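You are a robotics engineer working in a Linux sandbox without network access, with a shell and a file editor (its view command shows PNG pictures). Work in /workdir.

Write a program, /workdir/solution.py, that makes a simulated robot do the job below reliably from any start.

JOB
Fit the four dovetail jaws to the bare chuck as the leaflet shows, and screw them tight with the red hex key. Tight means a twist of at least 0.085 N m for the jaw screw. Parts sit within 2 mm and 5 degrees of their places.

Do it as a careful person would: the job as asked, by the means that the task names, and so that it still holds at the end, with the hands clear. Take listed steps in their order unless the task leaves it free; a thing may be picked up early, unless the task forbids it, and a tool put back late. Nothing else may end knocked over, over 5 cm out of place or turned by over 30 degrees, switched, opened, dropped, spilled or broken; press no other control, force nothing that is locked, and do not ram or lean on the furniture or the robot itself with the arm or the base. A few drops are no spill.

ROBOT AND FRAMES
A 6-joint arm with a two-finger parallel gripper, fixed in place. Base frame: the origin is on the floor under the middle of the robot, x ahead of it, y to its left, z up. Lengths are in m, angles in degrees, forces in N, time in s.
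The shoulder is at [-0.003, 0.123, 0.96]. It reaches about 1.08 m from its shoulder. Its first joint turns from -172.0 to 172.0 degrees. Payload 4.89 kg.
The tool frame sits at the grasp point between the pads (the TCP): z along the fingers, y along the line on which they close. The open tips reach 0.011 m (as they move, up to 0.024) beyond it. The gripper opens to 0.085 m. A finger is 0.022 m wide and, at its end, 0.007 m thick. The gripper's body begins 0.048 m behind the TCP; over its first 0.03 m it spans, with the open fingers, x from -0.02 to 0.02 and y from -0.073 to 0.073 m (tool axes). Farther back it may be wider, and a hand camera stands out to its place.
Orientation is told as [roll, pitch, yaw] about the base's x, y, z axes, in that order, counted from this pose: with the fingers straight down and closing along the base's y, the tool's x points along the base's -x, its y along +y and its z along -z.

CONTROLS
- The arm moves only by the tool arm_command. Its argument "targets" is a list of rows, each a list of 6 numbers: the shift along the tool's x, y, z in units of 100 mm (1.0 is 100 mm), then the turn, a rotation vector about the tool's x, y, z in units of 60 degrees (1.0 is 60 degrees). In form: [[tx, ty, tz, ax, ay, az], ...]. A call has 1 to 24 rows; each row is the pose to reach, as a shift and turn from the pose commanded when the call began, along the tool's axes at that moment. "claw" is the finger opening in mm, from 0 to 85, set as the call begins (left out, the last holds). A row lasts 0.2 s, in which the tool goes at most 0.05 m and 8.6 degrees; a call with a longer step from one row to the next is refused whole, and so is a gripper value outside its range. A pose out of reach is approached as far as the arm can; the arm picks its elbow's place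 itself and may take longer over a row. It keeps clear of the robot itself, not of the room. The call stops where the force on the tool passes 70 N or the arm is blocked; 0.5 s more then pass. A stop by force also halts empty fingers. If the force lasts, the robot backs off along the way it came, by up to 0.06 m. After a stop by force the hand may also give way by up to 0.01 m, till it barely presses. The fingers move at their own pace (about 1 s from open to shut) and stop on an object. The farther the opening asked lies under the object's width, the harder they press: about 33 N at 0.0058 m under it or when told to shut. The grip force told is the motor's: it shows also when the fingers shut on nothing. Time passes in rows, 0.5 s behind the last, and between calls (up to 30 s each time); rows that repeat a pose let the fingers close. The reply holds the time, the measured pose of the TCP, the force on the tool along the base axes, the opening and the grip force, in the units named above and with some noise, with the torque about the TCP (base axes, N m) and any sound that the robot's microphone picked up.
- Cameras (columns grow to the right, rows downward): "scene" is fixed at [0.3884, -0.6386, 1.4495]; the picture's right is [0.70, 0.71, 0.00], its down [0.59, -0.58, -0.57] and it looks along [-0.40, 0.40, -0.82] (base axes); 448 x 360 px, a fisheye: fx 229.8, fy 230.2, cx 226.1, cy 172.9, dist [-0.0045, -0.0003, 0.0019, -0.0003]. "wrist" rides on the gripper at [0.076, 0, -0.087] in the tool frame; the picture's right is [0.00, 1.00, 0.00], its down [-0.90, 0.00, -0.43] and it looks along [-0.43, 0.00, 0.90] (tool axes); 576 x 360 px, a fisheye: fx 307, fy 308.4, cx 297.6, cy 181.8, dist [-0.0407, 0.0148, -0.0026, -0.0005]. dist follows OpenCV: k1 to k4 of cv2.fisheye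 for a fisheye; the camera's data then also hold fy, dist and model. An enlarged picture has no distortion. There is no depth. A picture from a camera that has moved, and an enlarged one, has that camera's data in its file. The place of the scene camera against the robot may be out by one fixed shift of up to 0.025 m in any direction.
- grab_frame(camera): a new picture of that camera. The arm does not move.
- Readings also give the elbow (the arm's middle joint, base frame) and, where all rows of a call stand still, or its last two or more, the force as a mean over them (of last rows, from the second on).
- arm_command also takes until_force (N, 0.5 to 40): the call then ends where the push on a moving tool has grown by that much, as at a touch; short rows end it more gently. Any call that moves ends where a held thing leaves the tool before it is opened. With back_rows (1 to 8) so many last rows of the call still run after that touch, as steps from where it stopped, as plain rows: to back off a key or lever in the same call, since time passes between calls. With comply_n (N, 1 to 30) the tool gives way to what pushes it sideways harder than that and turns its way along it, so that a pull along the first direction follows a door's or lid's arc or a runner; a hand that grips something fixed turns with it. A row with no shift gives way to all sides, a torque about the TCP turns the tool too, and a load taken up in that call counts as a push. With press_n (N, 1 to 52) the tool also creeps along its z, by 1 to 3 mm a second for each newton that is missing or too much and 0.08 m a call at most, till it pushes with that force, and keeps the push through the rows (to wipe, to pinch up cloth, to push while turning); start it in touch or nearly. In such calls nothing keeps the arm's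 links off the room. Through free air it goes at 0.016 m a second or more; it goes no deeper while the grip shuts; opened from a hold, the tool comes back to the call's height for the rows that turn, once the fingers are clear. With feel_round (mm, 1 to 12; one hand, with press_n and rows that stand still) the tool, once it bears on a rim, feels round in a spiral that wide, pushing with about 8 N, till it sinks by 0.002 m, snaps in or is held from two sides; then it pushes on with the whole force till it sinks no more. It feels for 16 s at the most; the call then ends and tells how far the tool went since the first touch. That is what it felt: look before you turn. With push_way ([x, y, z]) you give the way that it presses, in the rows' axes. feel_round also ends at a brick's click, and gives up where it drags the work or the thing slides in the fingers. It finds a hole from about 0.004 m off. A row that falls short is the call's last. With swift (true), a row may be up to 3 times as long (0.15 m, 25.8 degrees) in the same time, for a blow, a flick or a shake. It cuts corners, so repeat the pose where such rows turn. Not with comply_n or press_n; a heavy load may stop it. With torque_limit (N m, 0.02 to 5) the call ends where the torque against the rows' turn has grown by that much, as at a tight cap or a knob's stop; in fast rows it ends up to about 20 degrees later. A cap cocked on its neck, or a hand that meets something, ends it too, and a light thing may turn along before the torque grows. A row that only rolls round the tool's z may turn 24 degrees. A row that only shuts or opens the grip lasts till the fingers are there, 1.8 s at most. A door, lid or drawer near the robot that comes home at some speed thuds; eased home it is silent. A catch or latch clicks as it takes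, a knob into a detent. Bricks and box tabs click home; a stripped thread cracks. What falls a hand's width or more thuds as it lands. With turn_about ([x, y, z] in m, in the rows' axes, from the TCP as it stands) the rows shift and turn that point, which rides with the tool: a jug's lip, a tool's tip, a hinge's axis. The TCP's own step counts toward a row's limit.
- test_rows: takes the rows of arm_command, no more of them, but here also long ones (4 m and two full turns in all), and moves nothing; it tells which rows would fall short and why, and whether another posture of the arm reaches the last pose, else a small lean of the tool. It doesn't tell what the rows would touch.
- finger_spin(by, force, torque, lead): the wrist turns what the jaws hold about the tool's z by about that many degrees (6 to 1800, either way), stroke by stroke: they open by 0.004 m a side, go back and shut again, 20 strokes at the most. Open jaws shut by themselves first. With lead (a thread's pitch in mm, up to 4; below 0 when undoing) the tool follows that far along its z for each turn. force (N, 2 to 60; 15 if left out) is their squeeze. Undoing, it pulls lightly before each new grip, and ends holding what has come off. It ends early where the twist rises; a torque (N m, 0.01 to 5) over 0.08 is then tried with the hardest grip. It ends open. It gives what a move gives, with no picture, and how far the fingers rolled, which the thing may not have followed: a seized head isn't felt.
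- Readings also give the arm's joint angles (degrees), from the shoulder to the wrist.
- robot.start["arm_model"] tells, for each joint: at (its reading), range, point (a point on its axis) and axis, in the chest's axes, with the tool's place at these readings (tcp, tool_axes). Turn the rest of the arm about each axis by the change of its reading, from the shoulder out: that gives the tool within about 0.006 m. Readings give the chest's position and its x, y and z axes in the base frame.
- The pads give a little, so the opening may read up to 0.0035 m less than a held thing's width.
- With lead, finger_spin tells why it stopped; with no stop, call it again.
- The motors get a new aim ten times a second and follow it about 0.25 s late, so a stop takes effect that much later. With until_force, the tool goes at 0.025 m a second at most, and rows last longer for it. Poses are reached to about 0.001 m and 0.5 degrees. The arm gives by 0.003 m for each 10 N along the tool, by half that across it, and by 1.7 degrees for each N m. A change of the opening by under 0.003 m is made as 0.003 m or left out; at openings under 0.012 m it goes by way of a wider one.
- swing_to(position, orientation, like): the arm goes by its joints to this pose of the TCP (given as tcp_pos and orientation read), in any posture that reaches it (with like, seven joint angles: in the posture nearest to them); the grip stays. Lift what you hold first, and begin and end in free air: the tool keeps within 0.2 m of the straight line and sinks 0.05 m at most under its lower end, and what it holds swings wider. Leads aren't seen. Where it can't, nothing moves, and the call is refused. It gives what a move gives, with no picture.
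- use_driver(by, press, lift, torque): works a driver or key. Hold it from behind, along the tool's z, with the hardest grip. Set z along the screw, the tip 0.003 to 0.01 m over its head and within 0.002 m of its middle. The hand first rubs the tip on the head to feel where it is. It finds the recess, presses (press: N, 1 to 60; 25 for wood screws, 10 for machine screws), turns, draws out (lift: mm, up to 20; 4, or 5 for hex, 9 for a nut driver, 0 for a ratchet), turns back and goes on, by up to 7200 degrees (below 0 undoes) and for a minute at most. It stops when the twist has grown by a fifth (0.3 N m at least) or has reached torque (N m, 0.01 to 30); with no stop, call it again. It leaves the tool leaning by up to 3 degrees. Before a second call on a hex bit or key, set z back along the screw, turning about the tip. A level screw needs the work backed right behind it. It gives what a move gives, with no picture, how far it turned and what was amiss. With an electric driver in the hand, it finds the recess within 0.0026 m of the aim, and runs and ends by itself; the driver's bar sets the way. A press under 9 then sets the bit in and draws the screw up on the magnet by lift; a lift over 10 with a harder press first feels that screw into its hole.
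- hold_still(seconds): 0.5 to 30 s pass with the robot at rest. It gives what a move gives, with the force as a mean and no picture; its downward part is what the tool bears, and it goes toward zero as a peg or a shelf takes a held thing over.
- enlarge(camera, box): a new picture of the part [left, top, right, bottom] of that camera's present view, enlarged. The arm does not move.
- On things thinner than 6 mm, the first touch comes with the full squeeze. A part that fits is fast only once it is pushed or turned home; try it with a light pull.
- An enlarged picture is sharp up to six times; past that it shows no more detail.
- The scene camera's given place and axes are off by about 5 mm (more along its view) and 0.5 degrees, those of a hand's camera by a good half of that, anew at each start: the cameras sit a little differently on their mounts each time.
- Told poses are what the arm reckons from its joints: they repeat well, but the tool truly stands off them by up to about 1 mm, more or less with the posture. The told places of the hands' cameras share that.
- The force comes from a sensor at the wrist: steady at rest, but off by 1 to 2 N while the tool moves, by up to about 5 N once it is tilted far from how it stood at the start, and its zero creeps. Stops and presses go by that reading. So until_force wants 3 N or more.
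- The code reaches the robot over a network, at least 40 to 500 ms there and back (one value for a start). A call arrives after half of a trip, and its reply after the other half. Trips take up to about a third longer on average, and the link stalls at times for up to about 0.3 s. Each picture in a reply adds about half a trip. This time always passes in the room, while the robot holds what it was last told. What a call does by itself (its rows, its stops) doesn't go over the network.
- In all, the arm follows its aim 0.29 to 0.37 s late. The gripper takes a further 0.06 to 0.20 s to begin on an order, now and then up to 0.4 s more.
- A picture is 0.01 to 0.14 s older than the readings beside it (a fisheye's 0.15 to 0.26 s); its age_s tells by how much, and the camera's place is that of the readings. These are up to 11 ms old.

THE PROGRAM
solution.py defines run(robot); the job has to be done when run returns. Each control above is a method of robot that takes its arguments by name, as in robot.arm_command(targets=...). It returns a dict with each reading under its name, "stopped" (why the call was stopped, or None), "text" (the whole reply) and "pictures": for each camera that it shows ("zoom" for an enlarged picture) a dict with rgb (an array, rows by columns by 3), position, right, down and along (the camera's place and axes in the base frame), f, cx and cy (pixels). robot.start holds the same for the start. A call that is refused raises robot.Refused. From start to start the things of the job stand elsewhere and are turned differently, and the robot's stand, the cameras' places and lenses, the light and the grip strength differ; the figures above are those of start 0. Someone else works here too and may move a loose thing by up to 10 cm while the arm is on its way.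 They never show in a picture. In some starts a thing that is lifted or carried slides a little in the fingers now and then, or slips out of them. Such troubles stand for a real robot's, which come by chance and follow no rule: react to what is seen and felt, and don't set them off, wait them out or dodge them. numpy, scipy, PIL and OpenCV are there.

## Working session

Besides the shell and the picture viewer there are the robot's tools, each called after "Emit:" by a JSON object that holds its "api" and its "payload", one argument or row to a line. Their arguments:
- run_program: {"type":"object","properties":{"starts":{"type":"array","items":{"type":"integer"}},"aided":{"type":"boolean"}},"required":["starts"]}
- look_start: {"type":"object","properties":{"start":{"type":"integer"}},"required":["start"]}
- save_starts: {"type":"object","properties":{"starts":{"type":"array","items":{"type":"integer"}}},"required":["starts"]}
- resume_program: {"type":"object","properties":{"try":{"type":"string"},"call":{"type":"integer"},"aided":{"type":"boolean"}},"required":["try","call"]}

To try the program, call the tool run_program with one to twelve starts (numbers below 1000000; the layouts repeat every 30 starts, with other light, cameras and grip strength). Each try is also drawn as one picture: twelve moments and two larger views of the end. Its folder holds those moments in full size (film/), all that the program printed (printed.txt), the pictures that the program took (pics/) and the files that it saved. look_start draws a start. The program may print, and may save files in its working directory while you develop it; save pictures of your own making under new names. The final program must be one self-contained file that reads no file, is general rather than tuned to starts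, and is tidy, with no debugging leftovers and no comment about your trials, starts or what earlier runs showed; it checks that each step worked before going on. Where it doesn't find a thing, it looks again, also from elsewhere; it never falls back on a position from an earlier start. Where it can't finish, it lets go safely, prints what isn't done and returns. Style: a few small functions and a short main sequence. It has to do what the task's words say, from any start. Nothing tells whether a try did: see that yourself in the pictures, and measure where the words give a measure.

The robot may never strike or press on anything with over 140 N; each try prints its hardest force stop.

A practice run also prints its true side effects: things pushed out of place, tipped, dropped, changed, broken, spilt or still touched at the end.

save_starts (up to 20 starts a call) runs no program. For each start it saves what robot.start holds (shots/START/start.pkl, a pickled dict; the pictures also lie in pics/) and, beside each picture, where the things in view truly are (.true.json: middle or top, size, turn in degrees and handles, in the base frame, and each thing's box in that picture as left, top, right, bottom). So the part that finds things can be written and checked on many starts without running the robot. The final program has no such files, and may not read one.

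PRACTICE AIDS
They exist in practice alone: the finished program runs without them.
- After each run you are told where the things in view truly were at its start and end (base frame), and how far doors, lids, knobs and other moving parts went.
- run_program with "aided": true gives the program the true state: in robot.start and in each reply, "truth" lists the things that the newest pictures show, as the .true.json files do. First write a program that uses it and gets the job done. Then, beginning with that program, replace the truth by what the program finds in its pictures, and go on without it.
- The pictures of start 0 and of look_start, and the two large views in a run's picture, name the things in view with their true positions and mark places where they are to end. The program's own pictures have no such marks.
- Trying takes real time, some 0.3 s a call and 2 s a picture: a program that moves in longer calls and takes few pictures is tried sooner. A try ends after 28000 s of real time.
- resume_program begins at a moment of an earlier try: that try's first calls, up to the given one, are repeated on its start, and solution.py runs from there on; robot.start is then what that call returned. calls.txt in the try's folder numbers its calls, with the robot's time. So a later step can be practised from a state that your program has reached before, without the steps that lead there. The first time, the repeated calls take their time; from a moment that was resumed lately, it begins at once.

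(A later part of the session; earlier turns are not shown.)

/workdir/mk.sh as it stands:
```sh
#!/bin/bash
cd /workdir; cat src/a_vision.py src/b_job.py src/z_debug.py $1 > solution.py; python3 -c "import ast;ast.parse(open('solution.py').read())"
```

```bash
cd /workdir; sed -n 520,770p src/b_job.py; cat src/z_debug.py
```

```text
    raise Defeat(f"no {part.name} can be brought into the right grasp")


def insert(bench, goal, rim, force):
    """Lowers the load to the goal, past a rim so far above it, feeling round where it meets the rim."""
    hand = bench.hand
    bench.travel(raised(hand.holding_at(goal), rim + 0.03))
    for _ in range(3):
        hand.measure()
        home = hand.holding_at(goal)
        hand.move(raised(home, rim + 0.024))
        if not hand.touch(raised(home, rim + 0.003)):
            hand.aim(raised(home, rim + 0.003))
            hand.touch(raised(home, -0.004))
            dbg("touch", hand.load.part.name, hand.miss(home) * 1000)  #D
            hand.press(force, **{"feel_round": 3} if hand.above(home) > rim / 3 else {})
            dbg("felt", hand.miss(home) * 1000)  #D
            if hand.above(home) < rim / 3:
                return hand.release()
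        dbg("stuck", hand.miss(home) * 1000)  #D
        hand.lift(home[2, 3] + rim + 0.03 - hand.pose[2, 3])
    raise Mishap(f"the {hand.load.part.name} did not go in")


def park(bench, goal):
    """Sets the load down on a free patch of the bench: if it can be, a jaw upright and turned like the goal,
    anything else lying with its top towards the robot."""
    hand, (part, held), options = bench.hand, bench.hand.load, []
    wanted, slant = 90 * (part is not JAW), tilt(DOWN @ held)
    for lean in (LEAN, 20):
        rest = tipped(DOWN @ held, np.clip(wanted, slant - lean, slant + lean))
        rest = pose(yaw=heading((inv(bench.frame) @ goal)[:, 0]) - heading(rest[:, 0]) if upright(rest) else -heading(-rest[:, 2])) @ rest
        rest = pose(*-placed(rest, part.solid.middle)[:2], -part.solid.lowest(rest)) @ rest
        for x, y, turn in itertools.product(np.arange(-0.2, 0.13, 0.04), np.arange(-0.08, 0.17, 0.04), (0, -60, 60, -120, 120, 180)):
            room = bench.clearance(placed(bench.frame, [(x, y, 0)]), max(0.035, part.solid.size / 2))
            place = bench.frame @ pose(x, y, yaw=turn) @ rest
            if room > 0.01:
                cost = bench.awkwardness(raised(hand.holding_at(place), 0.008), hand.grasp.opening) - 50 * min(room, 0.04)
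                options.append((cost + abs(turn) / (100 if upright(rest) else 30) + abs(tilt(rest) - wanted) / 2, place))
    cost, place = min(options, key=lambda option: option[0], default=(np.inf, None))
    dbg("park", part.name, cost, place, slant)  #D
    if cost == np.inf:
        raise Mishap("there is no room on the bench")
    bench.travel(raised(hand.holding_at(place), 0.03))
    hand.touch(raised(hand.holding_at(place), -0.01))
    bench.things = bench.things + [Thing(part, place)] if upright(place) else []
    hand.release()


def set_down(bench, _):
    """Lowers the load onto whatever is under it."""
    bench.hand.touch(raised(bench.hand.pose, -0.25))
    bench.hand.release()


def put_away(bench, goal):
    """Stands the key or a screw in the rack if the grasp allows it; all else goes on the bench."""
    hand, part, homes = bench.hand, bench.hand.load.part, []
    if part is KEY and hand.grasp.direct:
        bench.find_hole()
    if part is not JAW and tilt(DOWN @ hand.load.pose) < LEAN + 8:
        holes, turn = ([pose(z=KEY_Z - RACK_Z)], 180 if hand.grasp.direct else 60) if part is KEY else (bench.vacated, 45)
        homes = [home for hole in holes for home in (bench.rack @ hole @ pose(yaw=yaw) for yaw in range(0, 360, turn)) if bench.is_new(Thing(part, home))]
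    costs = [bench.awkwardness(raised(hand.holding_at(home), 0.008), hand.grasp.opening) for home in homes]
    dbg("homes", np.sort(costs)[:4], tilt(DOWN @ hand.load.pose))  #D
    if min(costs, default=np.inf) == np.inf:
        return park(bench, goal)
    home = homes[np.argmin(costs)]
    if part is KEY:
        insert(bench, home, 0.027, 6)
        bench.add(Thing(KEY, home))
    else:
        insert(bench, raised(home, 0.006), 0.006, 5)
        bench.things = []


def slide_rack(bench, length):
    """Slides the rack along itself, towards the robot, to bring its far end within reach."""
    hand, tool = bench.hand, bench.rack @ pose(0, 0.17, 0.002, yaw=-90) @ DOWN
    bench.travel(raised(tool, 0.04), claw=76)
    if hand.touch(tool, 8):
        raise Mishap("the fingers met something")
    hand.grip(56)
    start = hand.pose
    hand.touch(start @ pose(length), 15)
    way = hand.pose @ inv(start)
    hand.grip(76)
    hand.lift(0.05)
    bench.pulled += (inv(start) @ hand.pose)[0, 3]
    bench.rack, bench.things = pose(*placed(way, bench.rack[:3, 3]) - bench.rack[:3, 3]) @ bench.rack, []


# ---------------------------------------------------------------- the steps, each with its check

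def inspect(bench, seat):
    """Notes whether the jaw and its screw are in this seat, seen from where the hand sets the screw."""
    grasp = next(grasp for grasp in SCREW.grasps if suits(grasp, seat.place))
    bench.travel(seat.place @ pose(0.039, 0, 0.08) @ grasp.pose, claw=50)
    view = bench.hand.look_at(Thing(JAW, seat.place))
    jaw, share, _ = refine([view], JAW_SHAPE, seat.place, (1.5, 1.5, 0, 0, 0, 1.5))
    seat.jaw = jaw if share > 0.6 and distance(jaw, seat.place) < 2 * MM else None
    seat.screwed = seat.jaw is not None and refine([view], SCREW_SHAPE, seat.screw(), (1, 1, 1), colour=DARK).share > 0.45
    dbg("inspect", seat.name, share, inv(seat.place) @ jaw, seat.jaw is not None and refine([view], SCREW_SHAPE, seat.screw(), (1, 1, 1), colour=DARK).share)  #D


def jaw_is_fitted(bench, seat):
    inspect(bench, seat)
    return seat.jaw is not None


def jaw_askew(bench, seat):
    """The pose of a jaw that sits askew on this seat, or None."""
    view, pin = bench.hand.look_at(Thing(JAW, seat.place)), seat.place @ pose(0.025, 0, 0.004)
    jaw, share, _ = max((refine([view], JAW_SHAPE, pin @ pose(*shift, yaw=turn) @ pose(-0.025), (3, 3, 1.5, 4, 4, 5))
                         for shift in square(0.004, 0.004).reshape(-1, 3) for turn in (0, -8, 8)), key=lambda fit: fit.share)
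    dbg("askew", share, inv(seat.place) @ jaw)  #D
    return jaw if share > 0.68 else None


def fit_jaw(bench, seat):
    """Sets a jaw on the seat: one that was left askew on it, or else one from the bench."""
    askew, seat.tried = jaw_askew(bench, seat) if seat.tried else None, False
    if askew is None:
        seat.tried = True
        fetch(bench, JAW, seat.place)
    else:
        grasp = next(grasp for grasp in JAW.grasps if suits(grasp, seat.place))
        bench.travel(raised(askew @ grasp.pose, 0.05), claw=grasp.opening)
        grab(bench.hand, JAW, askew, grasp)
        seat.tried = True
    insert(bench, seat.place, 0.005, 15)


def screw_is_set(bench, seat):
    persist(bench, seat, jaw_is_fitted, fit_jaw)
    return seat.screwed


def set_screw(bench, seat):
    fetch(bench, SCREW, seat.screw())
    insert(bench, seat.screw(), 0.0085, 5)


def key_tip(hand):
    return placed(hand.load.pose, (0, 0, -0.106))


def key_on_screw(bench, seat):
    """The upright tool pose that has the key's tip on the head of this screw."""
    return pose(*seat.screw()[:3, 3], yaw=heading(bench.frame[:, 0])) @ DOWN @ pose(*-key_tip(bench.hand))


def screw_is_tight(bench, seat):
    return seat.tight


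def turn_screw(bench, seat):
    """Works the key for a spell; if it sits askew or has slid far, stands it in the rack to be taken anew.
    The screw is tight once the twist has grown with its head down on the jaw."""
    hand = bench.hand
    if hand.load is None:
        fetch(bench, KEY, bench.rack)
    bench.travel(raised(key_on_screw(bench, seat), 0.025))
    if not hand.measure() or norm(key_tip(hand)[:2]) > 0.004 or key_tip(hand)[2] > 0.109:
        return put_away(bench, bench.rack)
    dbg("tip", key_tip(hand) * 1000)  #D
    head = key_on_screw(bench, seat)
    hand.aim(raised(head, 0.008))
    if not hand.touch(raised(head, -0.016), 3):
        raise Mishap("the key did not meet the screw")
    dbg("head", hand.miss(head) * 1000)  #D
    hand.lift(0.006)
    stopped = hand.note(hand.robot.use_driver(by=2000, press=10, lift=5, torque=0.15))
    hand.move(hand.pose @ pose(z=-0.025))
    hand.move(raised(head, 0.025))
    if stopped and "twist" in stopped:
        screw, share, _ = refine([hand.look(seat.screw()[:3, 3], 0.025)], SCREW_SHAPE, seat.screw(0.0175), (0.3, 0.3, 3), colour=DARK)
        dbg("down", share, inv(seat.screw(0.0175)) @ screw)  #D
        seat.tight = screw[2, 3] < seat.screw(0.02)[2, 3]


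def key_is_back(bench, _):
    if bench.hand.load is None:
        bench.survey(KEY)
    return any(upright(key.pose) and abs(wrapped(heading(key.pose[:, 0]) - heading(bench.rack[:, 0]), 180)) < 15 for key in bench.found(KEY))


def put_key_back(bench, _):
    if bench.hand.load is None:
        fetch(bench, KEY, bench.rack)
    put_away(bench, bench.rack)


def rack_is_back(bench, _):
    return bench.pulled < 0.01


def slide_rack_back(bench, _):
    slide_rack(bench, -bench.pulled)


# ---------------------------------------------------------------- the job

def empty_hand(bench):
    for way in (put_away, put_away, park, set_down):
        with contextlib.suppress(Mishap):
            if bench.hand.load:
                way(bench, bench.frame)


def persist(bench, seat, check, action):
    """Acts until the check passes. After a mishap it empties the hand and forgets where things were."""
    for _ in range(16):
        try:
            if check(bench, seat):
                return
            action(bench, seat)
        except Mishap as mishap:
            print(f"Trying again: {mishap}.")
            dbg("MISHAP", mishap)  #D
            bench.hand.look()  #D
            empty_hand(bench)
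            bench.things = []
    raise Defeat("a step failed again and again")


def find_bench(hand):
    for _ in range(3):
        with contextlib.suppress(Mishap):
            return Bench(hand, calibrate(hand, find_chuck(hand)))
    raise Defeat("the chuck is not to be found")


def run(robot):
    try:
        bench = find_bench(Hand(robot))
    except (Defeat, robot.Refused) as reason:
        return print(f"Nothing is done: {reason}.")
    steps = [(seat, *step) for step in ((jaw_is_fitted, fit_jaw), (screw_is_set, set_screw), (screw_is_tight, turn_screw)) for seat in bench.seats]
    steps += [(None, key_is_back, put_key_back), (None, rack_is_back, slide_rack_back)]
    try:
        while steps:
            save_state(bench, steps[0][2].__name__ + (steps[0][0].name if steps[0][0] else ""))  #D
            persist(bench, *steps[0])
            steps.pop(0)
    except (Defeat, robot.Refused) as reason:
        print(f"Stopped: {reason}. Not done:")
        dbg("DEFEAT", reason)  #D
        for seat, _, action in steps:
            print("-", action.__name__.replace("_", " "), f"({seat.name})" if seat else "")
        empty_hand(bench)


# ================= development only
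_LOG = open("log.txt", "w")
_T = [0.0, 0]
_CAP = [1300]


def _fmt(a):
    if isinstance(a, np.ndarray) and a.shape == (4, 4):
        return "<" + " ".join(f"{v:.1f}" for v in np.r_[a[:3, 3] * 1000, Rotation.from_matrix(a[:3, :3]).as_euler("xyz", degrees=True)]) + ">"
    if isinstance(a, (float, np.floating)):
        return f"{a:.3f}"
    if isinstance(a, (tuple, list, np.ndarray)):
        return "(" + " ".join(_fmt(v) for v in a) + ")"
    return str(a)


def dbg(*a):
    _LOG.write(f"## {_T[1]} t{_T[0]:.0f} " + " ".join(_fmt(v) for v in a) + "\n"); _LOG.flush()


class _Spy:
    def __init__(s, r):
        s._r = r; s.start = r.start; s.Refused = r.Refused

    def __getattr__(s, name):
        def call(**kw):
            if _T[1] > _CAP[0]: raise RuntimeError("development call cap")
            rep = getattr(s._r, name)(**kw); _T[1] += 1
            k = {a: b for a, b in kw.items() if a != "targets"}
            if "targets" in kw: k["n"] = len(kw["targets"])
            line = f"{_T[1]} {name[:3]} {k}"
            if "tcp_pos" in rep:
                _T[0] = rep["time"]
                line += f" t{rep['time']:.1f} p{rep['tcp_pos']} o{rep['orientation']} F{rep['wrist_force']} T{rep['wrist_torque']} w{rep['grip_width']} g{rep['grasp_force']} j6 {rep['joint angles'][-1]}"
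                extra = [l for l in rep["text"].split("\n") if not l.startswith(("time", "tcp_pos", "orientation", "wrist_", "grip_w", "grasp_f", "joint", "elbow", "chest", "truth"))]
                if extra: line += " !! " + " | ".join(extra)
            elif rep.get("truth"):
                line += " " + "; ".join(f"{t['name'].split()[-1]} {t['centre']} y{t['yaw']} t{t['tilt']} z{t['foot_top_z']}" for t in rep["truth"]
                                        if "centre" in t and t["name"] in ("dovetail jaw", "jaw screw", "red hex key", "screw rack"))
            _LOG.write(line + "\n"); _LOG.flush()
            return rep
        return call


_STATES = {}


def save_state(bench, tag):
    import pickle
    dbg("STATE", tag)
    _STATES[_T[1]] = dict(tag=tag, error=bench.hand.camera_error, frame=bench.frame, rack=bench.rack, pulled=bench.pulled, left=bench.left, leaflet=bench.leaflet, vacated=list(bench.vacated),
                          seats=[(s.jaw, s.screwed, s.tight) for s in bench.seats])
    pickle.dump(_STATES, open("state.pkl", "wb"))


_run = run


def run(robot):
    import traceback
    try:
        _run(_Spy(robot))
    except Exception:
        dbg(traceback.format_exc()); print(traceback.format_exc()[-600:])
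```

```bash
cd /workdir; cat my/t41.py; ls; ls tries 2>/dev/null | tail -30
```

```text
# replays the logged in-hand pictures of direct jaw grasps through Hand.measure
import sys; sys.path.insert(0,'/workdir/my')
from t39 import *
import t39
def job2(run):
    r=run.split('/')[-1]; err=cal(r)[1]; out=[]; h=None
    for c,tag,l,tool,truth in parse(run):
        P=lambda s:pose(*(np.array(s.split(),float)*[MM,MM,MM,1,1,1]))
        if tag=='plan':
            h=None; m=re.findall('<(.*?)>',l)
            if l.split()[4]=='jaw' and m and tilt(P(m[0]))<1:
                g=min(JAW.grasps,key=lambda g:distance(P(m[0])@g.pose,P(m[1])))
                if distance(P(m[0])@g.pose,P(m[1]))<.001: h=Hand.__new__(Hand); h.grasp=g; h.load=Thing(JAW,inv(g.pose))
        if tag=='measure' and h:
            view=runview(r,c,err); h.pose=view.tool; h.look_at=lambda t:view; ok=h.measure()
            old=P(re.findall('<(.*?)>',l)[0])@inv(h.grasp.pose)
            t=min([x for x in truth if x[0]=='jaw'],key=lambda x:norm(x[1]-tool[:3,3]),default=None)
            if t is None or norm(t[1]-tool[:3,3])>.06: continue
            rel=placed(inv(tool),t[1])*1000; mid=(0.0325,0,0.01375)
            out.append((int(r[:3]),int(r.split('start')[1]),c,ok,norm(rel-placed(inv(h.grasp.pose),mid)*1000),norm(placed(h.load.pose,mid)*1000-rel),norm(placed(old,mid)*1000-rel),distance(old,h.load.pose)*1000))
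    return out
from multiprocessing import Pool
with Pool(2) as p: rows=np.array(sum(p.map(job2,sorted(glob.glob('/workdir/runs/025*')+glob.glob('/workdir/runs/02[01]*'))),[]))
print(len(rows),rows[:,3:].mean(0)); print('run start call ok slid new old diff'); print(rows[(rows[:,7]>1)|(rows[:,5]>1.8)|(rows[:,4]>2.5)|(rows[:,3]==0)])
mk.sh
my
pics
runs
shots
solution.py
src
src_v1
src_v2
src_v3
src_v4
src_v5
start0
```

```bash
cd /workdir; ./mk.sh; sed -i "s#sorted(glob.glob('/workdir/runs/025\*')+glob.glob('/workdir/runs/02\[01\]\*'))#[r for r in sorted(glob.glob('/workdir/runs/025*')+glob.glob('/workdir/runs/02[01]*')) if 'calibrate' in open(r+'/log.txt').read()]#" my/t41.py; tail -3 my/t41.py; time python3 my/t41.py 2>&1 | tail -40
```

```text
from multiprocessing import Pool
with Pool(2) as p: rows=np.array(sum(p.map(job2,[r for r in sorted(glob.glob('/workdir/runs/025*')+glob.glob('/workdir/runs/02[01]*')) if 'calibrate' in open(r+'/log.txt').read()]),[]))
print(len(rows),rows[:,3:].mean(0)); print('run start call ok slid new old diff'); print(rows[(rows[:,7]>1)|(rows[:,5]>1.8)|(rows[:,4]>2.5)|(rows[:,3]==0)])
multiprocessing.pool.RemoteTraceback: 
"""
Traceback (most recent call last):
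  File "/workdir/my/t41.py", line 6, in job2
    r=run.split('/')[-1]; err=cal(r)[1]; out=[]; h=None
                              ~~~^^^
  File "/workdir/my/o3.py", line 27, in cal
    c,ch,err=logged(run,'calibrate')[0][:3]
             ~~~~~~~~~~~~~~~~~~~~~~~^^^
IndexError: list index out of range
"""

The above exception was the direct cause of the following exception:

Traceback (most recent call last):
  File "/workdir/my/t41.py", line 23, in <module>
    with Pool(2) as p: rows=np.array(sum(p.map(job2,[r for r in sorted(glob.glob('/workdir/runs/025*')+glob.glob('/workdir/runs/02[01]*')) if 'calibrate' in open(r+'/log.txt').read()]),[]))
                                         ~~~~~^^^^^^^^^^^^^^^^^^^^^^^^^^^^^^^^^^^^^^^^^^^^^^^^^^^^^^^^^^^^^^^^^^^^^^^^^^^^^^^^^^^^^^^^^^^^^^^^^^^^^^^^^^^^^^^^^^^^^^^^^^^^^^^^^^^^^^^^^^
IndexError: list index out of range
real	1m51.394s
user	3m19.209s
sys	0m0.364s
```

```bash
cd /workdir; for r in runs/025* runs/02[01]*; do echo $r $(grep -c '^## .* calibrate ' $r/log.txt); done; sed -i "s#'calibrate' in open(r+'/log.txt').read()#re.search(r'\#\# \\\\d+ t\\\\d+ calibrate ',open(r+'/log.txt').read())#" my/t41.py; tail -2 my/t41.py;  time python3 my/t41.py 2>&1 | tail -40
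```

```text
runs/025_start60 1
runs/025_start61 1
runs/025_start62 1
runs/025_start63 1
runs/025_start65 1
runs/025_start67 1
runs/025_start69 1
runs/025_start73 1
runs/025_start75 1
runs/025_start76 1
runs/025_start78 1
runs/025_start79 1
runs/020_start16 1
runs/020_start30 1
runs/020_start33 1
runs/020_start34 1
runs/020_start35 0
runs/020_start38 1
runs/020_start39 1
runs/020_start41 1
runs/020_start42 1
runs/020_start44 1
runs/020_start46 1
runs/020_start48 1
runs/021_start16 1
runs/021_start31 1
runs/021_start32 1
runs/021_start35 1
runs/021_start36 1
runs/021_start37 1
with Pool(2) as p: rows=np.array(sum(p.map(job2,[r for r in sorted(glob.glob('/workdir/runs/025*')+glob.glob('/workdir/runs/02[01]*')) if re.search(r'## \d+ t\d+ calibrate ',open(r+'/log.txt').read())]),[]))
print(len(rows),rows[:,3:].mean(0)); print('run start call ok slid new old diff'); print(rows[(rows[:,7]>1)|(rows[:,5]>1.8)|(rows[:,4]>2.5)|(rows[:,3]==0)])
184 [1.  1.1 1.  1.  0.6]
run start call ok slid new old diff
[[  21.    16.   369.     1.     0.3    0.7    0.4    1.1]
 [  21.    31.   157.     1.     4.2    1.2    3.     6. ]
 [  21.    31.   573.     1.     2.8    1.3    1.4    0.8]
 [  21.    31.   581.     1.     2.7    0.5    0.7    1.3]
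 [  21.    31.   791.     1.     2.1    0.7    1.     1.2]
 [  21.    31.   795.     1.     2.     1.     1.4    1.7]
 [  21.    31.   799.     1.     1.7    0.9    0.8    1.8]
 [  21.    31.  1032.     1.     1.6    0.8    0.7    1.3]
 [  21.    31.  1040.     1.     1.6    0.9    1.3    1.3]
 [  21.    31.  1152.     1.     0.8    0.4    0.5    1.8]
 [  21.    36.   146.     1.     0.5    1.3    1.     1.4]
 [  21.    37.   217.     1.     1.4    0.7    0.3    1.7]
 [  25.    61.   175.     1.     0.8    0.8    0.2    1. ]
 [  25.    61.   302.     1.     1.6    0.6    0.7    1.7]
 [  25.    62.    47.     1.     2.9    0.7    1.     0.7]
 [  25.    62.   276.     1.     0.8    0.9    1.3    2.3]
 [  25.    63.    81.     1.     0.4    2.1    2.2    0.3]
 [  25.    63.   107.     1.     0.7    2.1    2.     0.2]
 [  25.    63.   112.     1.     0.7    2.4    2.4    0.2]
 [  25.    63.   182.     1.     1.1    2.1    2.     0.4]
 [  25.    65.    75.     1.     1.8    2.4    2.     0.6]
 [  25.    65.   147.     1.     1.2    1.8    1.6    0.6]
 [  25.    67.    44.     1.     0.9    2.2    2.1    0.3]
 [  25.    67.    49.     1.     1.3    2.1    1.9    0.3]
 [  25.    67.    77.     1.     1.4    2.3    2.     0.6]
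 [  25.    67.   127.     1.     0.4    2.6    2.3    0.5]
 [  25.    67.   159.     1.     1.     2.9    2.5    0.8]
 [  25.    75.    45.     1.     1.4    0.2    0.5    1.2]
 [  25.    75.   150.     1.     1.     1.4    2.7    1.9]
 [  25.    76.   135.     1.     1.3    0.7    1.3    1.8]
 [  25.    76.   180.     1.     0.7    1.     0.9    1.1]
 [  25.    78.   144.     1.     1.4    0.9    1.     3.7]
 [  25.    79.    45.     1.     1.2    1.5    1.1    1.3]
 [  25.    79.   111.     1.     1.1    0.7    0.7    1. ]]
real	1m59.164s
user	3m21.778s
sys	0m0.355s
```

```bash
cd /workdir; ./mk.sh; rm -rf src_v6; cp -r src src_v6; python3 -m pyflakes solution.py 2>&1 | head
```

```text
python3.13: No module named pyflakes
```

Emit:
{"api": "run_program", "payload": {
  "starts": [63,64,66,68,69,70,74,78],
  "aided": true
}}

```text
start 63: the program ran to its end; ended at 1631 s after 538 calls; force stops 0; side effects: none; picture: runs/026_start63/film.png
truly, at the start (base frame, m): dovetail jaw middle [0.685, -0.046, 0.753], turned 101.0 degrees; dovetail jaw middle [0.658, 0.232, 0.753], turned -116.0 degrees; dovetail jaw middle [0.992, 0.078, 0.753], turned 14.0 degrees; dovetail jaw middle [0.815, 0.234, 0.753], turned -141.0 degrees; purpleheart ring box middle [0.67, -0.285, 0.76], turned -90.0 degrees; miniature volcano bowl middle [0.67, -0.2, 0.751], turned -70.0 degrees
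truly, at the end (base frame, m): dovetail jaw middle [0.83, 0.108, 0.829], turned 90.0 degrees; dovetail jaw middle [0.83, 0.042, 0.829], turned -90.0 degrees; dovetail jaw middle [0.798, 0.075, 0.829], turned -179.0 degrees; dovetail jaw middle [0.863, 0.075, 0.829], turned 0.0 degrees; jaw screw middle [0.791, 0.075, 0.823], turned -173.0 degrees; screw rack middle [0.894, -0.05, 0.758], turned -80.0 degrees; red hex key middle [0.991, -0.032, 0.797], turned 100.0 degrees; cherry egg cup middle [0.755, -0.2, 0.76], turned -90.0 degrees; address label middle [0.9, -0.25, 0.815], turned -90.0 degrees; label feeder middle [0.926, -0.25, 0.777], turned -90.0 degrees; miniature volcano bowl middle [0.67, -0.2, 0.751], turned -70.0 degrees; walnut napkin ring middle [0.755, -0.285, 0.756], turned -90.0 degrees; purpleheart ring box middle [0.67, -0.285, 0.76], turned -90.0 degrees; chuck jaws leaflet middle [1.13, 0.084, 0.873], turned -90.0 degrees; postal carton left top flap middle [0.865, -0.42, 0.748], turned to 0.0 degrees (shut 90.0, open 0.0); postal carton left wall middle [0.78, -0.42, 0.748], turned to 2.0 degrees (shut 90.0, open 0.0)
truly, parts that move: postal carton left bottom flap turns from 90 (shut) to 0 (open) degrees: 0 at the start, 0 to 0 on the way, 0 at the end; postal carton left wall turns from 90 (shut) to 0 (open) degrees: 2 at the start, 2 to 2 on the way, 2 at the end; postal carton front bottom flap turns from 90 (shut) to 0 (open) degrees: 0 at the start, 0 to 0 on the way, 0 at the end; postal carton left top flap turns from 90 (shut) to 0 (open) degrees: 0 at the start, 0 to 0 on the way, 0 at the end; postal carton front top flap turns from 90 (shut) to 0 (open) degrees: 0 at the start, 0 to 0 on the way, 0 at the end

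start 64: the program ran to its end; ended at 1375 s after 456 calls; force stops 0; side effects: none; picture: runs/026_start64/film.png
truly, at the start (base frame, m): dovetail jaw middle [0.77, 0.229, 0.753], turned 154.0 degrees; dovetail jaw middle [0.898, 0.094, 0.753], turned -26.0 degrees; dovetail jaw middle [0.658, 0.094, 0.753], turned -5.0 degrees; dovetail jaw middle [0.583, 0.242, 0.753], turned -11.0 degrees; jaw screw middle [0.597, -0.08, 0.774], turned -171.0 degrees; jaw screw middle [0.643, -0.073, 0.774], turned -171.0 degrees; red hex key middle [0.787, -0.051, 0.797], turned -81.0 degrees; screw rack middle [0.688, -0.066, 0.758], turned -81.0 degrees
truly, at the end (base frame, m): dovetail jaw middle [0.78, 0.107, 0.829], turned 90.0 degrees; dovetail jaw middle [0.748, 0.075, 0.829], turned -179.0 degrees; dovetail jaw middle [0.813, 0.075, 0.829], turned 0.0 degrees; dovetail jaw middle [0.78, 0.043, 0.829], turned -90.0 degrees; jaw screw middle [0.741, 0.075, 0.823], turned 140.0 degrees; jaw screw middle [0.819, 0.075, 0.823], turned 163.0 degrees; jaw screw middle [0.78, 0.114, 0.823], turned -113.0 degrees; jaw screw middle [0.78, 0.036, 0.823], turned 66.0 degrees; red hex key middle [0.787, -0.05, 0.797], turned -81.0 degrees; screw rack middle [0.688, -0.066, 0.758], turned -81.0 degrees; chuck jaws leaflet middle [1.104, 0.089, 0.873], turned -89.0 degrees
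truly, parts that move: postal carton left wall turns from 90 (shut) to 0 (open) degrees: 2 at the start, 2 to 2 on the way, 2 at the end; postal carton left bottom flap turns from 90 (shut) to 0 (open) degrees: 0 at the start, 0 to 0 on the way, 0 at the end

start 66: the program ran to its end; ended at 1286 s after 485 calls; force stops 0; side effects: none; picture: runs/026_start66/film.png
truly, at the start (base frame, m): dovetail jaw middle [0.651, 0.257, 0.753], turned -35.0 degrees; dovetail jaw middle [0.674, 0.405, 0.753], turned -64.0 degrees; dovetail jaw middle [0.762, 0.432, 0.753], turned 135.0 degrees
truly, at the end (base frame, m): dovetail jaw middle [0.747, 0.225, 0.829], turned -179.0 degrees; dovetail jaw middle [0.813, 0.225, 0.829], turned 0.0 degrees; dovetail jaw middle [0.78, 0.192, 0.829], turned -90.0 degrees; dovetail jaw middle [0.78, 0.258, 0.829], turned 90.0 degrees; jaw screw middle [0.741, 0.225, 0.823], turned 149.0 degrees; jaw screw middle [0.819, 0.225, 0.823], turned 157.0 degrees; jaw screw middle [0.78, 0.264, 0.823], turned -115.0 degrees; jaw screw middle [0.78, 0.186, 0.823], turned 67.0 degrees; red hex key middle [0.82, 0.047, 0.797], turned -98.0 degrees; screw rack middle [0.72, 0.058, 0.758], turned -98.0 degrees; chuck jaws leaflet middle [1.091, 0.184, 0.873], turned -86.0 degrees
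Trying again: the fingers did not close on the jaw.

start 68: the program ran to its end; ended at 1348 s after 498 calls; force stops 0; side effects: none; picture: runs/026_start68/film.png
truly, at the start (base frame, m): dovetail jaw middle [0.883, 0.236, 0.753], turned 9.0 degrees; dovetail jaw middle [0.892, 0.054, 0.753], turned 162.0 degrees; dovetail jaw middle [0.576, 0.19, 0.753], turned 175.0 degrees; dovetail jaw middle [0.73, 0.32, 0.753], turned 119.0 degrees
truly, at the end (base frame, m): dovetail jaw middle [0.78, 0.093, 0.829], turned -90.0 degrees; dovetail jaw middle [0.747, 0.125, 0.829], turned -180.0 degrees; dovetail jaw middle [0.813, 0.125, 0.829], turned 0.0 degrees; dovetail jaw middle [0.78, 0.158, 0.829], turned 90.0 degrees; jaw screw middle [0.741, 0.125, 0.823], turned 148.0 degrees; jaw screw middle [0.78, 0.164, 0.823], turned -107.0 degrees; jaw screw middle [0.78, 0.086, 0.823], turned 67.0 degrees; red hex key middle [0.863, -0.055, 0.797], turned -92.0 degrees; chuck jaws leaflet middle [1.075, 0.118, 0.873], turned -84.0 degrees; screw rack middle [0.763, -0.053, 0.758], turned -92.0 degrees
truly, parts that move: postal carton left top flap turns from 90 (shut) to 0 (open) degrees: 0 at the start, 0 to 0 on the way, 0 at the end
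Trying again: the fingers did not close on the jaw.

start 69: the program ran to its end; ended at 1457 s after 520 calls; force stops 0; side effects: none; picture: runs/026_start69/film.png
truly, at the start (base frame, m): dovetail jaw middle [0.548, 0.18, 0.753], turned -125.0 degrees; dovetail jaw middle [0.57, 0.321, 0.753], turned -157.0 degrees; dovetail jaw middle [0.637, 0.229, 0.753], turned 143.0 degrees; dovetail jaw middle [0.787, 0.395, 0.753], turned -162.0 degrees; jaw screw middle [0.634, 0.009, 0.774], turned -161.0 degrees; red hex key middle [0.815, 0.072, 0.797], turned -71.0 degrees; screw rack middle [0.721, 0.039, 0.758], turned -71.0 degrees; miniature volcano bowl middle [0.57, -0.1, 0.751], turned -70.0 degrees; cherry egg cup middle [0.655, -0.1, 0.76], turned -90.0 degrees
truly, at the end (base frame, m): dovetail jaw middle [0.73, 0.142, 0.829], turned -90.0 degrees; dovetail jaw middle [0.73, 0.207, 0.829], turned 90.0 degrees; dovetail jaw middle [0.697, 0.175, 0.829], turned -180.0 degrees; dovetail jaw middle [0.763, 0.175, 0.829], turned 0.0 degrees; jaw screw middle [0.769, 0.175, 0.823], turned 162.0 degrees; jaw screw middle [0.73, 0.214, 0.823], turned -134.0 degrees; jaw screw middle [0.73, 0.136, 0.823], turned 66.0 degrees; jaw screw middle [0.691, 0.175, 0.823], turned 163.0 degrees; red hex key middle [0.816, 0.073, 0.797], turned -71.0 degrees; screw rack middle [0.721, 0.039, 0.758], turned -71.0 degrees; chuck jaws leaflet middle [1.019, 0.15, 0.873], turned -84.0 degrees
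truly, parts that move: postal carton left bottom flap turns from 90 (shut) to 0 (open) degrees: 0 at the start, 0 to 0 on the way, 0 at the end; postal carton left wall turns from 90 (shut) to 0 (open) degrees: 2 at the start, 2 to 2 on the way, 2 at the end; postal carton front bottom flap turns from 90 (shut) to 0 (open) degrees: 0 at the start, 0 to 0 on the way, 0 at the end

start 70: the program ran to its end; ended at 1515 s after 533 calls; force stops 0; side effects: none; picture: runs/026_start70/film.png
truly, at the start (base frame, m): dovetail jaw middle [0.914, 0.015, 0.753], turned -49.0 degrees; dovetail jaw middle [0.617, -0.068, 0.753], turned -47.0 degrees; dovetail jaw middle [0.651, 0.123, 0.753], turned -52.0 degrees; dovetail jaw middle [0.897, 0.106, 0.753], turned -115.0 degrees; purpleheart ring box middle [0.62, -0.335, 0.76], turned -90.0 degrees; miniature volcano bowl middle [0.62, -0.25, 0.751], turned -70.0 degrees; postal carton left bottom flap middle [0.645, -0.47, 0.748], turned to 0.0 degrees (shut 90.0, open 0.0); postal carton front bottom flap middle [0.641, -0.5, 0.742], turned to 0.0 degrees (shut 90.0, open 0.0)
truly, at the end (base frame, m): dovetail jaw middle [0.747, 0.025, 0.829], turned 180.0 degrees; dovetail jaw middle [0.78, 0.058, 0.829], turned 90.0 degrees; dovetail jaw middle [0.813, 0.025, 0.829], turned 0.0 degrees; dovetail jaw middle [0.78, -0.008, 0.828], turned -90.0 degrees; jaw screw middle [0.741, 0.025, 0.827], turned 180.0 degrees; jaw screw middle [0.819, 0.025, 0.827], turned -179.0 degrees; jaw screw middle [0.78, 0.064, 0.827], turned -99.0 degrees; jaw screw middle [0.78, -0.014, 0.823], turned 80.0 degrees; red hex key middle [0.916, -0.079, 0.797], turned -65.0 degrees; screw rack middle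 [0.824, -0.118, 0.758], turned -65.0 degrees; chuck jaws leaflet middle [1.076, -0.079, 0.873], turned -94.0 degrees; address label middle [0.85, -0.3, 0.815], turned -90.0 degrees; label feeder middle [0.876, -0.3, 0.777], turned -90.0 degrees; cherry egg cup middle [0.705, -0.25, 0.76], turned -90.0 degrees; walnut napkin ring middle [0.705, -0.335, 0.756], turned -90.0 degrees; miniature volcano bowl middle [0.62, -0.25, 0.751], turned -70.0 degrees
truly, parts that move: postal carton left bottom flap turns from 90 (shut) to 0 (open) degrees: 0 at the start, 0 to 0 on the way, 0 at the end; postal carton front bottom flap turns from 90 (shut) to 0 (open) degrees: 0 at the start, 0 to 0 on the way, 0 at the end; postal carton left wall turns from 90 (shut) to 0 (open) degrees: 2 at the start, 2 to 2 on the way, 2 at the end; postal carton left top flap turns from 90 (shut) to 0 (open) degrees: 0 at the start, 0 to 0 on the way, 0 at the end
Stopped: a step failed again and again. Not done:
- turn screw (right)
- turn screw (left)
- turn screw (far)
- turn screw (near)
- put key back 
- slide rack back

start 74: the program ran to its end; ended at 1834 s after 588 calls; force stops 0; side effects: none; picture: runs/026_start74/film.png
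truly, at the start (base frame, m): dovetail jaw middle [0.735, 0.223, 0.753], turned -9.0 degrees; dovetail jaw middle [0.587, 0.302, 0.753], turned -148.0 degrees; dovetail jaw middle [0.679, 0.334, 0.753], turned -145.0 degrees; jaw screw middle [0.481, -0.046, 0.774], turned -166.0 degrees; jaw screw middle [0.526, -0.035, 0.774], turned -166.0 degrees; jaw screw middle [0.57, -0.023, 0.774], turned -166.0 degrees; jaw screw middle [0.615, -0.012, 0.774], turned -166.0 degrees; red hex key middle [0.667, 0.002, 0.797], turned -76.0 degrees; cherry egg cup middle [0.555, -0.15, 0.76], turned -90.0 degrees; miniature volcano bowl middle [0.47, -0.15, 0.751], turned -70.0 degrees; screw rack middle [0.57, -0.023, 0.758], turned -76.0 degrees; address label middle [0.7, -0.2, 0.815], turned -90.0 degrees; walnut napkin ring middle [0.555, -0.235, 0.756], turned -90.0 degrees; purpleheart ring box middle [0.47, -0.235, 0.76], turned -90.0 degrees; label feeder middle [0.726, -0.2, 0.777], turned -90.0 degrees; postal carton left bottom flap middle [0.495, -0.37, 0.748], turned to 0.0 degrees (shut 90.0, open 0.0)
truly, at the end (base frame, m): dovetail jaw middle [0.63, 0.157, 0.829], turned 89.0 degrees; dovetail jaw middle [0.662, 0.125, 0.829], turned 1.0 degrees; dovetail jaw middle [0.597, 0.125, 0.829], turned -180.0 degrees; dovetail jaw middle [0.63, 0.092, 0.829], turned -91.0 degrees; jaw screw middle [0.591, 0.125, 0.823], turned 156.0 degrees; jaw screw middle [0.669, 0.125, 0.823], turned 126.0 degrees; jaw screw middle [0.63, 0.164, 0.823], turned -112.0 degrees; jaw screw middle [0.63, 0.086, 0.823], turned 27.0 degrees; red hex key middle [0.668, 0.003, 0.797], turned -75.0 degrees; screw rack middle [0.57, -0.022, 0.758], turned -75.0 degrees; chuck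 jaws leaflet middle [0.959, 0.059, 0.873], turned -86.0 degrees
truly, parts that move: postal carton left bottom flap turns from 90 (shut) to 0 (open) degrees: 0 at the start, 0 to 0 on the way, 0 at the end
Trying again: the jaw slipped out of the fingers.

start 78: the program ran to its end; ended at 2033 s after 690 calls; force stops 0; side effects: none; picture: runs/026_start78/film.png
truly, at the start (base frame, m): dovetail jaw middle [0.817, 0.191, 0.753], turned -171.0 degrees; dovetail jaw middle [0.578, 0.154, 0.753], turned -42.0 degrees; dovetail jaw middle [0.598, 0.409, 0.753], turned 114.0 degrees; dovetail jaw middle [0.719, 0.367, 0.753], turned -111.0 degrees; jaw screw middle [0.557, 0.042, 0.774], turned -176.0 degrees; jaw screw middle [0.603, 0.046, 0.774], turned -176.0 degrees; red hex key middle [0.749, 0.056, 0.797], turned -86.0 degrees; screw rack middle [0.649, 0.049, 0.758], turned -86.0 degrees; cherry egg cup middle [0.605, -0.05, 0.76], turned -90.0 degrees; miniature volcano bowl middle [0.52, -0.05, 0.751], turned -70.0 degrees; address label middle [0.75, -0.1, 0.815], turned -90.0 degrees; purpleheart ring box middle [0.52, -0.135, 0.76], turned -90.0 degrees; walnut napkin ring middle [0.605, -0.135, 0.756], turned -90.0 degrees
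truly, at the end (base frame, m): dovetail jaw middle [0.647, 0.225, 0.829], turned -179.0 degrees; dovetail jaw middle [0.713, 0.225, 0.829], turned 1.0 degrees; dovetail jaw middle [0.68, 0.257, 0.829], turned 90.0 degrees; dovetail jaw middle [0.68, 0.192, 0.829], turned -90.0 degrees; jaw screw middle [0.641, 0.225, 0.823], turned 157.0 degrees; jaw screw middle [0.68, 0.264, 0.823], turned -106.0 degrees; jaw screw middle [0.68, 0.186, 0.823], turned 95.0 degrees; red hex key middle [0.749, 0.06, 0.797], turned -87.0 degrees; chuck jaws leaflet middle [0.977, 0.232, 0.873], turned -94.0 degrees; screw rack middle [0.649, 0.05, 0.758], turned -86.0 degrees
truly, parts that move: postal carton left top flap turns from 90 (shut) to 0 (open) degrees: 0 at the start, 0 to 0 on the way, 0 at the end; postal carton left wall turns from 90 (shut) to 0 (open) degrees: 2 at the start, 2 to 2 on the way, 2 at the end
Trying again: the key did not go in.
```

```bash
cd /workdir; grep -n "STATE\|DEFEAT" runs/026_start70/log.txt | tail -5; awk '/STATE turn_screwright/{f=1} f' runs/026_start70/log.txt | grep "^##\| use " | cut -c1-420 | head -70
```

```text
262:## 201 t301 STATE set_screwleft
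303:## 233 t349 STATE set_screwfar
342:## 263 t387 STATE set_screwnear
378:## 290 t419 STATE turn_screwright
688:## 533 t1515 DEFEAT a step failed again and again
## 290 t419 STATE turn_screwright
## 290 t419 plan key 0.171 <914.9 -76.8 850.0 0.0 0.0 114.7> <914.9 -76.8 838.0 180.0 0.0 114.7> 30 0.000
## 294 t424 read key 0.919 1.000 <915.7 -77.3 850.0 0.0 0.0 114.5>
## 304 t439 measure key (0.970 0.970) <0.9 -0.4 -0.1 -0.6 -1.1 0.0>
## 308 t444 measure key (0.960 0.960) <1.3 -0.3 0.1 -0.6 -1.2 0.0>
## 308 t444 tip (-0.713 0.681 94.104)
## 313 t450 head (-0.235 0.124 -0.603)
315 use {'by': 2000, 'press': 10, 'lift': 5, 'torque': 0.15} t523.4 p[0.7755, -0.0194, 0.9357] o[0.4, -0.4, -146.6] F[0.6, -0.4, -0.7] T[0.07, 0.09, -0.01] w0.0156 g22.8 j6 134.5 !! turned: 31.0
## 319 t530 measure key (0.940 0.960) <1.0 -0.2 -0.0 0.0 -0.3 0.0>
## 319 t530 tip (0.595 -0.270 93.952)
## 324 t537 head (0.135 0.410 -1.045)
326 use {'by': 2000, 'press': 10, 'lift': 5, 'torque': 0.15} t587.6 p[0.7795, -0.0171, 0.9329] o[0.1, -0.4, -143.0] F[0.3, -0.2, -0.6] T[0.04, 0.06, -0.01] w0.0156 g23.0 j6 131.0 !! turned: 463.0
## 330 t594 measure key (0.920 0.930) <0.9 -0.4 -1.1 -0.4 0.2 0.0>
## 330 t594 tip (1.309 0.258 92.873)
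## 332 t597 head (0.609 0.228 -1.668)
334 use {'by': 2000, 'press': 10, 'lift': 5, 'torque': 0.15} t646.2 p[0.7789, -0.0141, 0.9298] o[0.3, -1.5, -150.8] F[-0.5, -0.9, -0.5] T[0.13, -0.08, -0.02] w0.0156 g22.9 j6 139.3 !! turned: 493.0
## 338 t653 measure key (0.870 0.880) <0.7 -0.3 -1.1 -0.3 0.6 0.0>
## 338 t653 tip (1.645 0.082 92.931)
## 343 t660 head (0.137 0.088 -3.739)
345 use {'by': 2000, 'press': 10, 'lift': 5, 'torque': 0.15} t723.5 p[0.7757, -0.0142, 0.9245] o[-0.4, -1.6, -7.5] F[0.3, -0.6, 0.3] T[0.09, 0.01, 0.02] w0.0156 g23.3 j6 -4.3 !! mean force: [-0.1, -0.47, 3.3] | turned: 0.0 | stopped: the bit has found no recess
## 349 t727 measure key (0.890 0.910) <0.4 -0.2 -1.2 -0.1 1.1 0.0>
## 349 t727 tip (2.180 -0.052 92.779)
## 354 t733 head (-0.595 0.391 -4.490)
356 use {'by': 2000, 'press': 10, 'lift': 5, 'torque': 0.15} t801.4 p[0.7738, -0.0172, 0.929] o[-0.2, -1.2, -155.8] F[0.2, -0.6, -0.7] T[0.08, 0.02, -0.02] w0.0156 g22.7 j6 143.8 !! turned: 51.0
## 360 t808 measure key (0.910 0.920) <0.1 -0.4 -1.9 0.1 2.1 0.0>
## 360 t808 tip (3.601 -0.626 92.051)
## 365 t815 head (0.962 -0.031 -4.740)
367 use {'by': 2000, 'press': 10, 'lift': 5, 'torque': 0.15} t863.2 p[0.7796, -0.0157, 0.9288] o[0.2, -1.4, -146.0] F[-0.4, -1.0, -1.7] T[0.14, -0.04, -0.01] w0.0156 g22.4 j6 134.4 !! turned: 61.0
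## 371 t870 measure key (0.910 0.920) <0.1 -0.3 -2.6 0.1 2.9 0.0>
## 375 t876 key hole 0.826 <-1.1 -0.8 0.0 0.0 0.0 -0.0>
## 375 t876 homes (0.173 0.431) 2.890
## 377 t877 measure key (0.900 0.920) <0.2 -0.5 -3.2 0.1 3.7 0.0>
## 384 t887 touch key (0.376 0.044 -1.030)
## 385 t889 felt (0.508 -0.005 -1.039)
## 387 t892 plan key 0.171 <915.9 -77.4 850.0 0.0 0.0 114.7> <915.9 -77.4 838.0 180.0 0.0 114.7> 30 0.000
## 393 t898 read key 0.905 0.880 <918.0 -82.3 850.0 0.0 0.0 114.6>
## 400 t909 measure key (0.920 0.910) <0.1 -0.4 0.8 -0.9 0.4 0.2>
## 404 t915 measure key (0.880 0.880) <0.4 -0.4 1.0 -0.8 0.8 0.2>
## 404 t915 tip (1.676 0.867 94.990)
## 409 t921 head (-0.702 -0.123 -4.094)
411 use {'by': 2000, 'press': 10, 'lift': 5, 'torque': 0.15} t984.8 p[0.7765, -0.0167, 0.9265] o[1.2, -1.9, 1.4] F[1.3, -0.1, -0.1] T[0.02, 0.16, 0.0] w0.0156 g22.9 j6 -14.1 !! mean force: [0.46, -0.54, 2.82] | turned: 0.0 | stopped: the bit has found no recess
## 415 t988 measure key (0.870 0.880) <0.5 -0.4 0.4 -0.3 1.5 0.2>
## 415 t988 tip (2.965 0.064 94.409)
## 420 t994 head (-0.222 0.173 -4.126)
422 use {'by': 2000, 'press': 10, 'lift': 5, 'torque': 0.15} t1058.3 p[0.7724, -0.0172, 0.9183] o[0.7, -3.1, -33.1] F[0.5, -1.1, -0.8] T[0.16, 0.09, 0.02] w0.0156 g22.8 j6 20.9 !! mean force: [0.34, -0.69, 2.77] | turned: 81.0 | stopped: the bit has found no recess
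## 426 t1062 measure key (0.910 0.920) <-0.1 -0.4 -1.6 -0.1 2.7 0.2>
## 430 t1068 key hole 0.886 <0.6 0.2 0.0 0.0 0.0 -0.0>
## 430 t1068 homes (0.172 0.432) 2.707
## 432 t1069 measure key (0.930 0.930) <-0.1 -0.4 -2.2 -0.1 3.6 0.2>
## 439 t1079 touch key (0.515 -0.077 -1.374)
## 440 t1081 felt (0.557 -0.167 -1.377)
## 442 t1084 plan key 0.171 <915.5 -76.9 850.0 0.0 0.0 114.7> <915.5 -76.9 838.0 180.0 0.0 114.7> 30 0.000
## 448 t1090 read key 0.918 1.000 <917.8 -76.4 850.0 0.0 0.0 114.9>
## 458 t1104 measure key (0.960 0.960) <1.0 -0.4 -0.2 -0.6 -1.0 -0.1>
## 462 t1110 measure key (0.920 0.930) <1.2 -0.4 0.2 -0.6 -1.1 -0.1>
## 462 t1110 tip (-0.662 0.619 94.203)
## 467 t1116 head (-0.212 0.191 -3.696)
469 use {'by': 2000, 'press': 10, 'lift': 5, 'torque': 0.15} t1185.9 p[0.7721, -0.0162, 0.9312] o[1.3, -0.5, -155.5] F[1.5, -0.5, -1.4] T[0.08, 0.23, -0.03] w0.0156 g22.5 j6 143.8 !! turned: 71.0
## 473 t1193 measure key (0.910 0.910) <1.0 -0.3 -0.0 0.3 -0.4 -0.2>
## 473 t1193 tip (0.461 -0.784 93.985)
## 478 t1199 head (-1.034 -0.711 -4.491)
480 use {'by': 2000, 'press': 10, 'lift': 5, 'torque': 0.15} t1258.4 p[0.7716, -0.0153, 0.9321] o[1.0, -1.6, -155.8] F[0.6, -0.5, -1.7] T[0.08, 0.1, -0.02] w0.0156 g22.7 j6 144.3 !! turned: 81.0
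## 484 t1266 measure key (0.840 0.840) <0.4 -0.3 0.9 0.2 0.6 -0.2>
## 484 t1266 tip (1.398 -0.517 94.847)
## 489 t1272 head (0.763 0.018 -5.739)
491 use {'by': 2000, 'press': 10, 'lift': 5, 'torque': 0.15} t1332.5 p[0.779, -0.0155, 0.9264] o[-0.2, -2.5, -151.8] F[1.1, 0.1, -1.6] T[-0.01, 0.17, -0.01] w0.0156 g22.9 j6 140.3 !! turned: 101.0
## 495 t1340 measure key (0.880 0.900) <0.1 -0.4 -0.2 -0.1 0.9 -0.2>
## 495 t1340 tip (1.619 -0.162 93.796)
## 500 t1346 head (-0.098 0.077 -5.999)
502 use {'by': 2000, 'press': 10, 'lift': 5, 'torque': 0.15} t1405.6 p[0.7746, -0.0164, 0.9294] o[0.1, -2.5, -146.2] F[1.1, -0.6, -1.7] T[0.1, 0.17, -0.02] w0.0156 g23.3 j6 134.8 !! turned: 60.0
```

```bash
cd /workdir; awk '/STATE turn_screwright/{f=1} f' runs/026_start70/log.txt | grep " use \|DEFEAT" | cut -c1-420 | tail -3; echo; for r in runs/026*; do echo $r; grep "^[0-9]* use \|STATE turn\|STATE put" $r/log.txt | sed -E 's/.*STATE (.*)/\n\1:/; s/^[0-9]+ use .* g([0-9.]+) .*turned: ([-0-9.]+)(.*)/ \2\3/; s/ \| stopped: the bit has found no recess/N/; s/ \| stopped: .*twist.*/T/' | tr -d '\n' | sed 's/turn_screw/\n   /g'; echo; grep "^[0-9]* use " $r/log.txt | head -1 | sed -E 's/.* (g[0-9.]+) .*/      \1/'; done
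```

```text
502 use {'by': 2000, 'press': 10, 'lift': 5, 'torque': 0.15} t1405.6 p[0.7746, -0.0164, 0.9294] o[0.1, -2.5, -146.2] F[1.1, -0.6, -1.7] T[0.1, 0.17, -0.02] w0.0156 g23.3 j6 134.8 !! turned: 60.0
513 use {'by': 2000, 'press': 10, 'lift': 5, 'torque': 0.15} t1482.8 p[0.7759, -0.0118, 0.9254] o[-0.8, -3.4, -5.5] F[0.7, -0.9, -1.0] T[0.14, 0.1, 0.0] w0.0156 g23.1 j6 -6.1 !! mean force: [0.65, -0.81, 0.48] | turned: 0.0 | stopped: the bit has found no recess
## 533 t1515 DEFEAT a step failed again and again

runs/026_start63

   right: 351.0 503.0 214.0T
   left: 381.0 856.0T
   far: 231.0 90.0 684.0T
   near: 0.0N 0.0N 0.0N 0.0N 533.0 186.0Tput_key_back:
      g38.7
runs/026_start64

   right: 504.0 822.0T
   left: 341.0 252.0 91.0 87.0T
   far: 371.0 41.0 456.0T
   near: 444.0 41.0 398.0Tput_key_back:
      g34.7
runs/026_start66

   right: 502.0 876.0 52.0T
   left: 754.0 583.0T
   far: 51.0 824.0 353.0T
   near: 352.0 | stopped: it turns freely and follows no thread 624.0 380.0 64.0Tput_key_back:
      g28.8
runs/026_start68

   right: 120.0 773.0 418.0T
   left: 61.0 41.0 271.0 709.0T
   far: 380.0 879.0T
   near: 784.0 230.0 77.0Tput_key_back:
      g33.9
runs/026_start69

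   right: 0.0N 0.0N 522.0 380.0 133.0T
   left: 381.0 231.0 85.0T
   far: 371.0 774.0 17.0T
   near: 370.0 532.0 2.0Tput_key_back:
      g42.7
runs/026_start70

   right: 31.0 463.0 493.0 0.0N 51.0 61.0 0.0N 81.0N 71.0 81.0 101.0 60.0 0.0N
      g22.8
runs/026_start74

   right: 60.0 513.0 755.0 108.0T
   left: 101.0 774.0 165.0T
   far: 71.0 532.0 0.0N 0.0N 0.0N 468.0T
   near: 442.0 | stopped: it turns freely and follows no thread 0.0N 380.0 41.0 0.0N 535.0Tput_key_back:
      g30.2
runs/026_start78

   right: 371.0 684.0 5.0T
   left: 434.0 0.0N 0.0N 0.0N 0.0N 0.0N 0.0N 493.0 49.0T
   far: 381.0 232.0 272.0T
   near: 342.0 381.0 128.0Tput_key_back:
      g41.8
```

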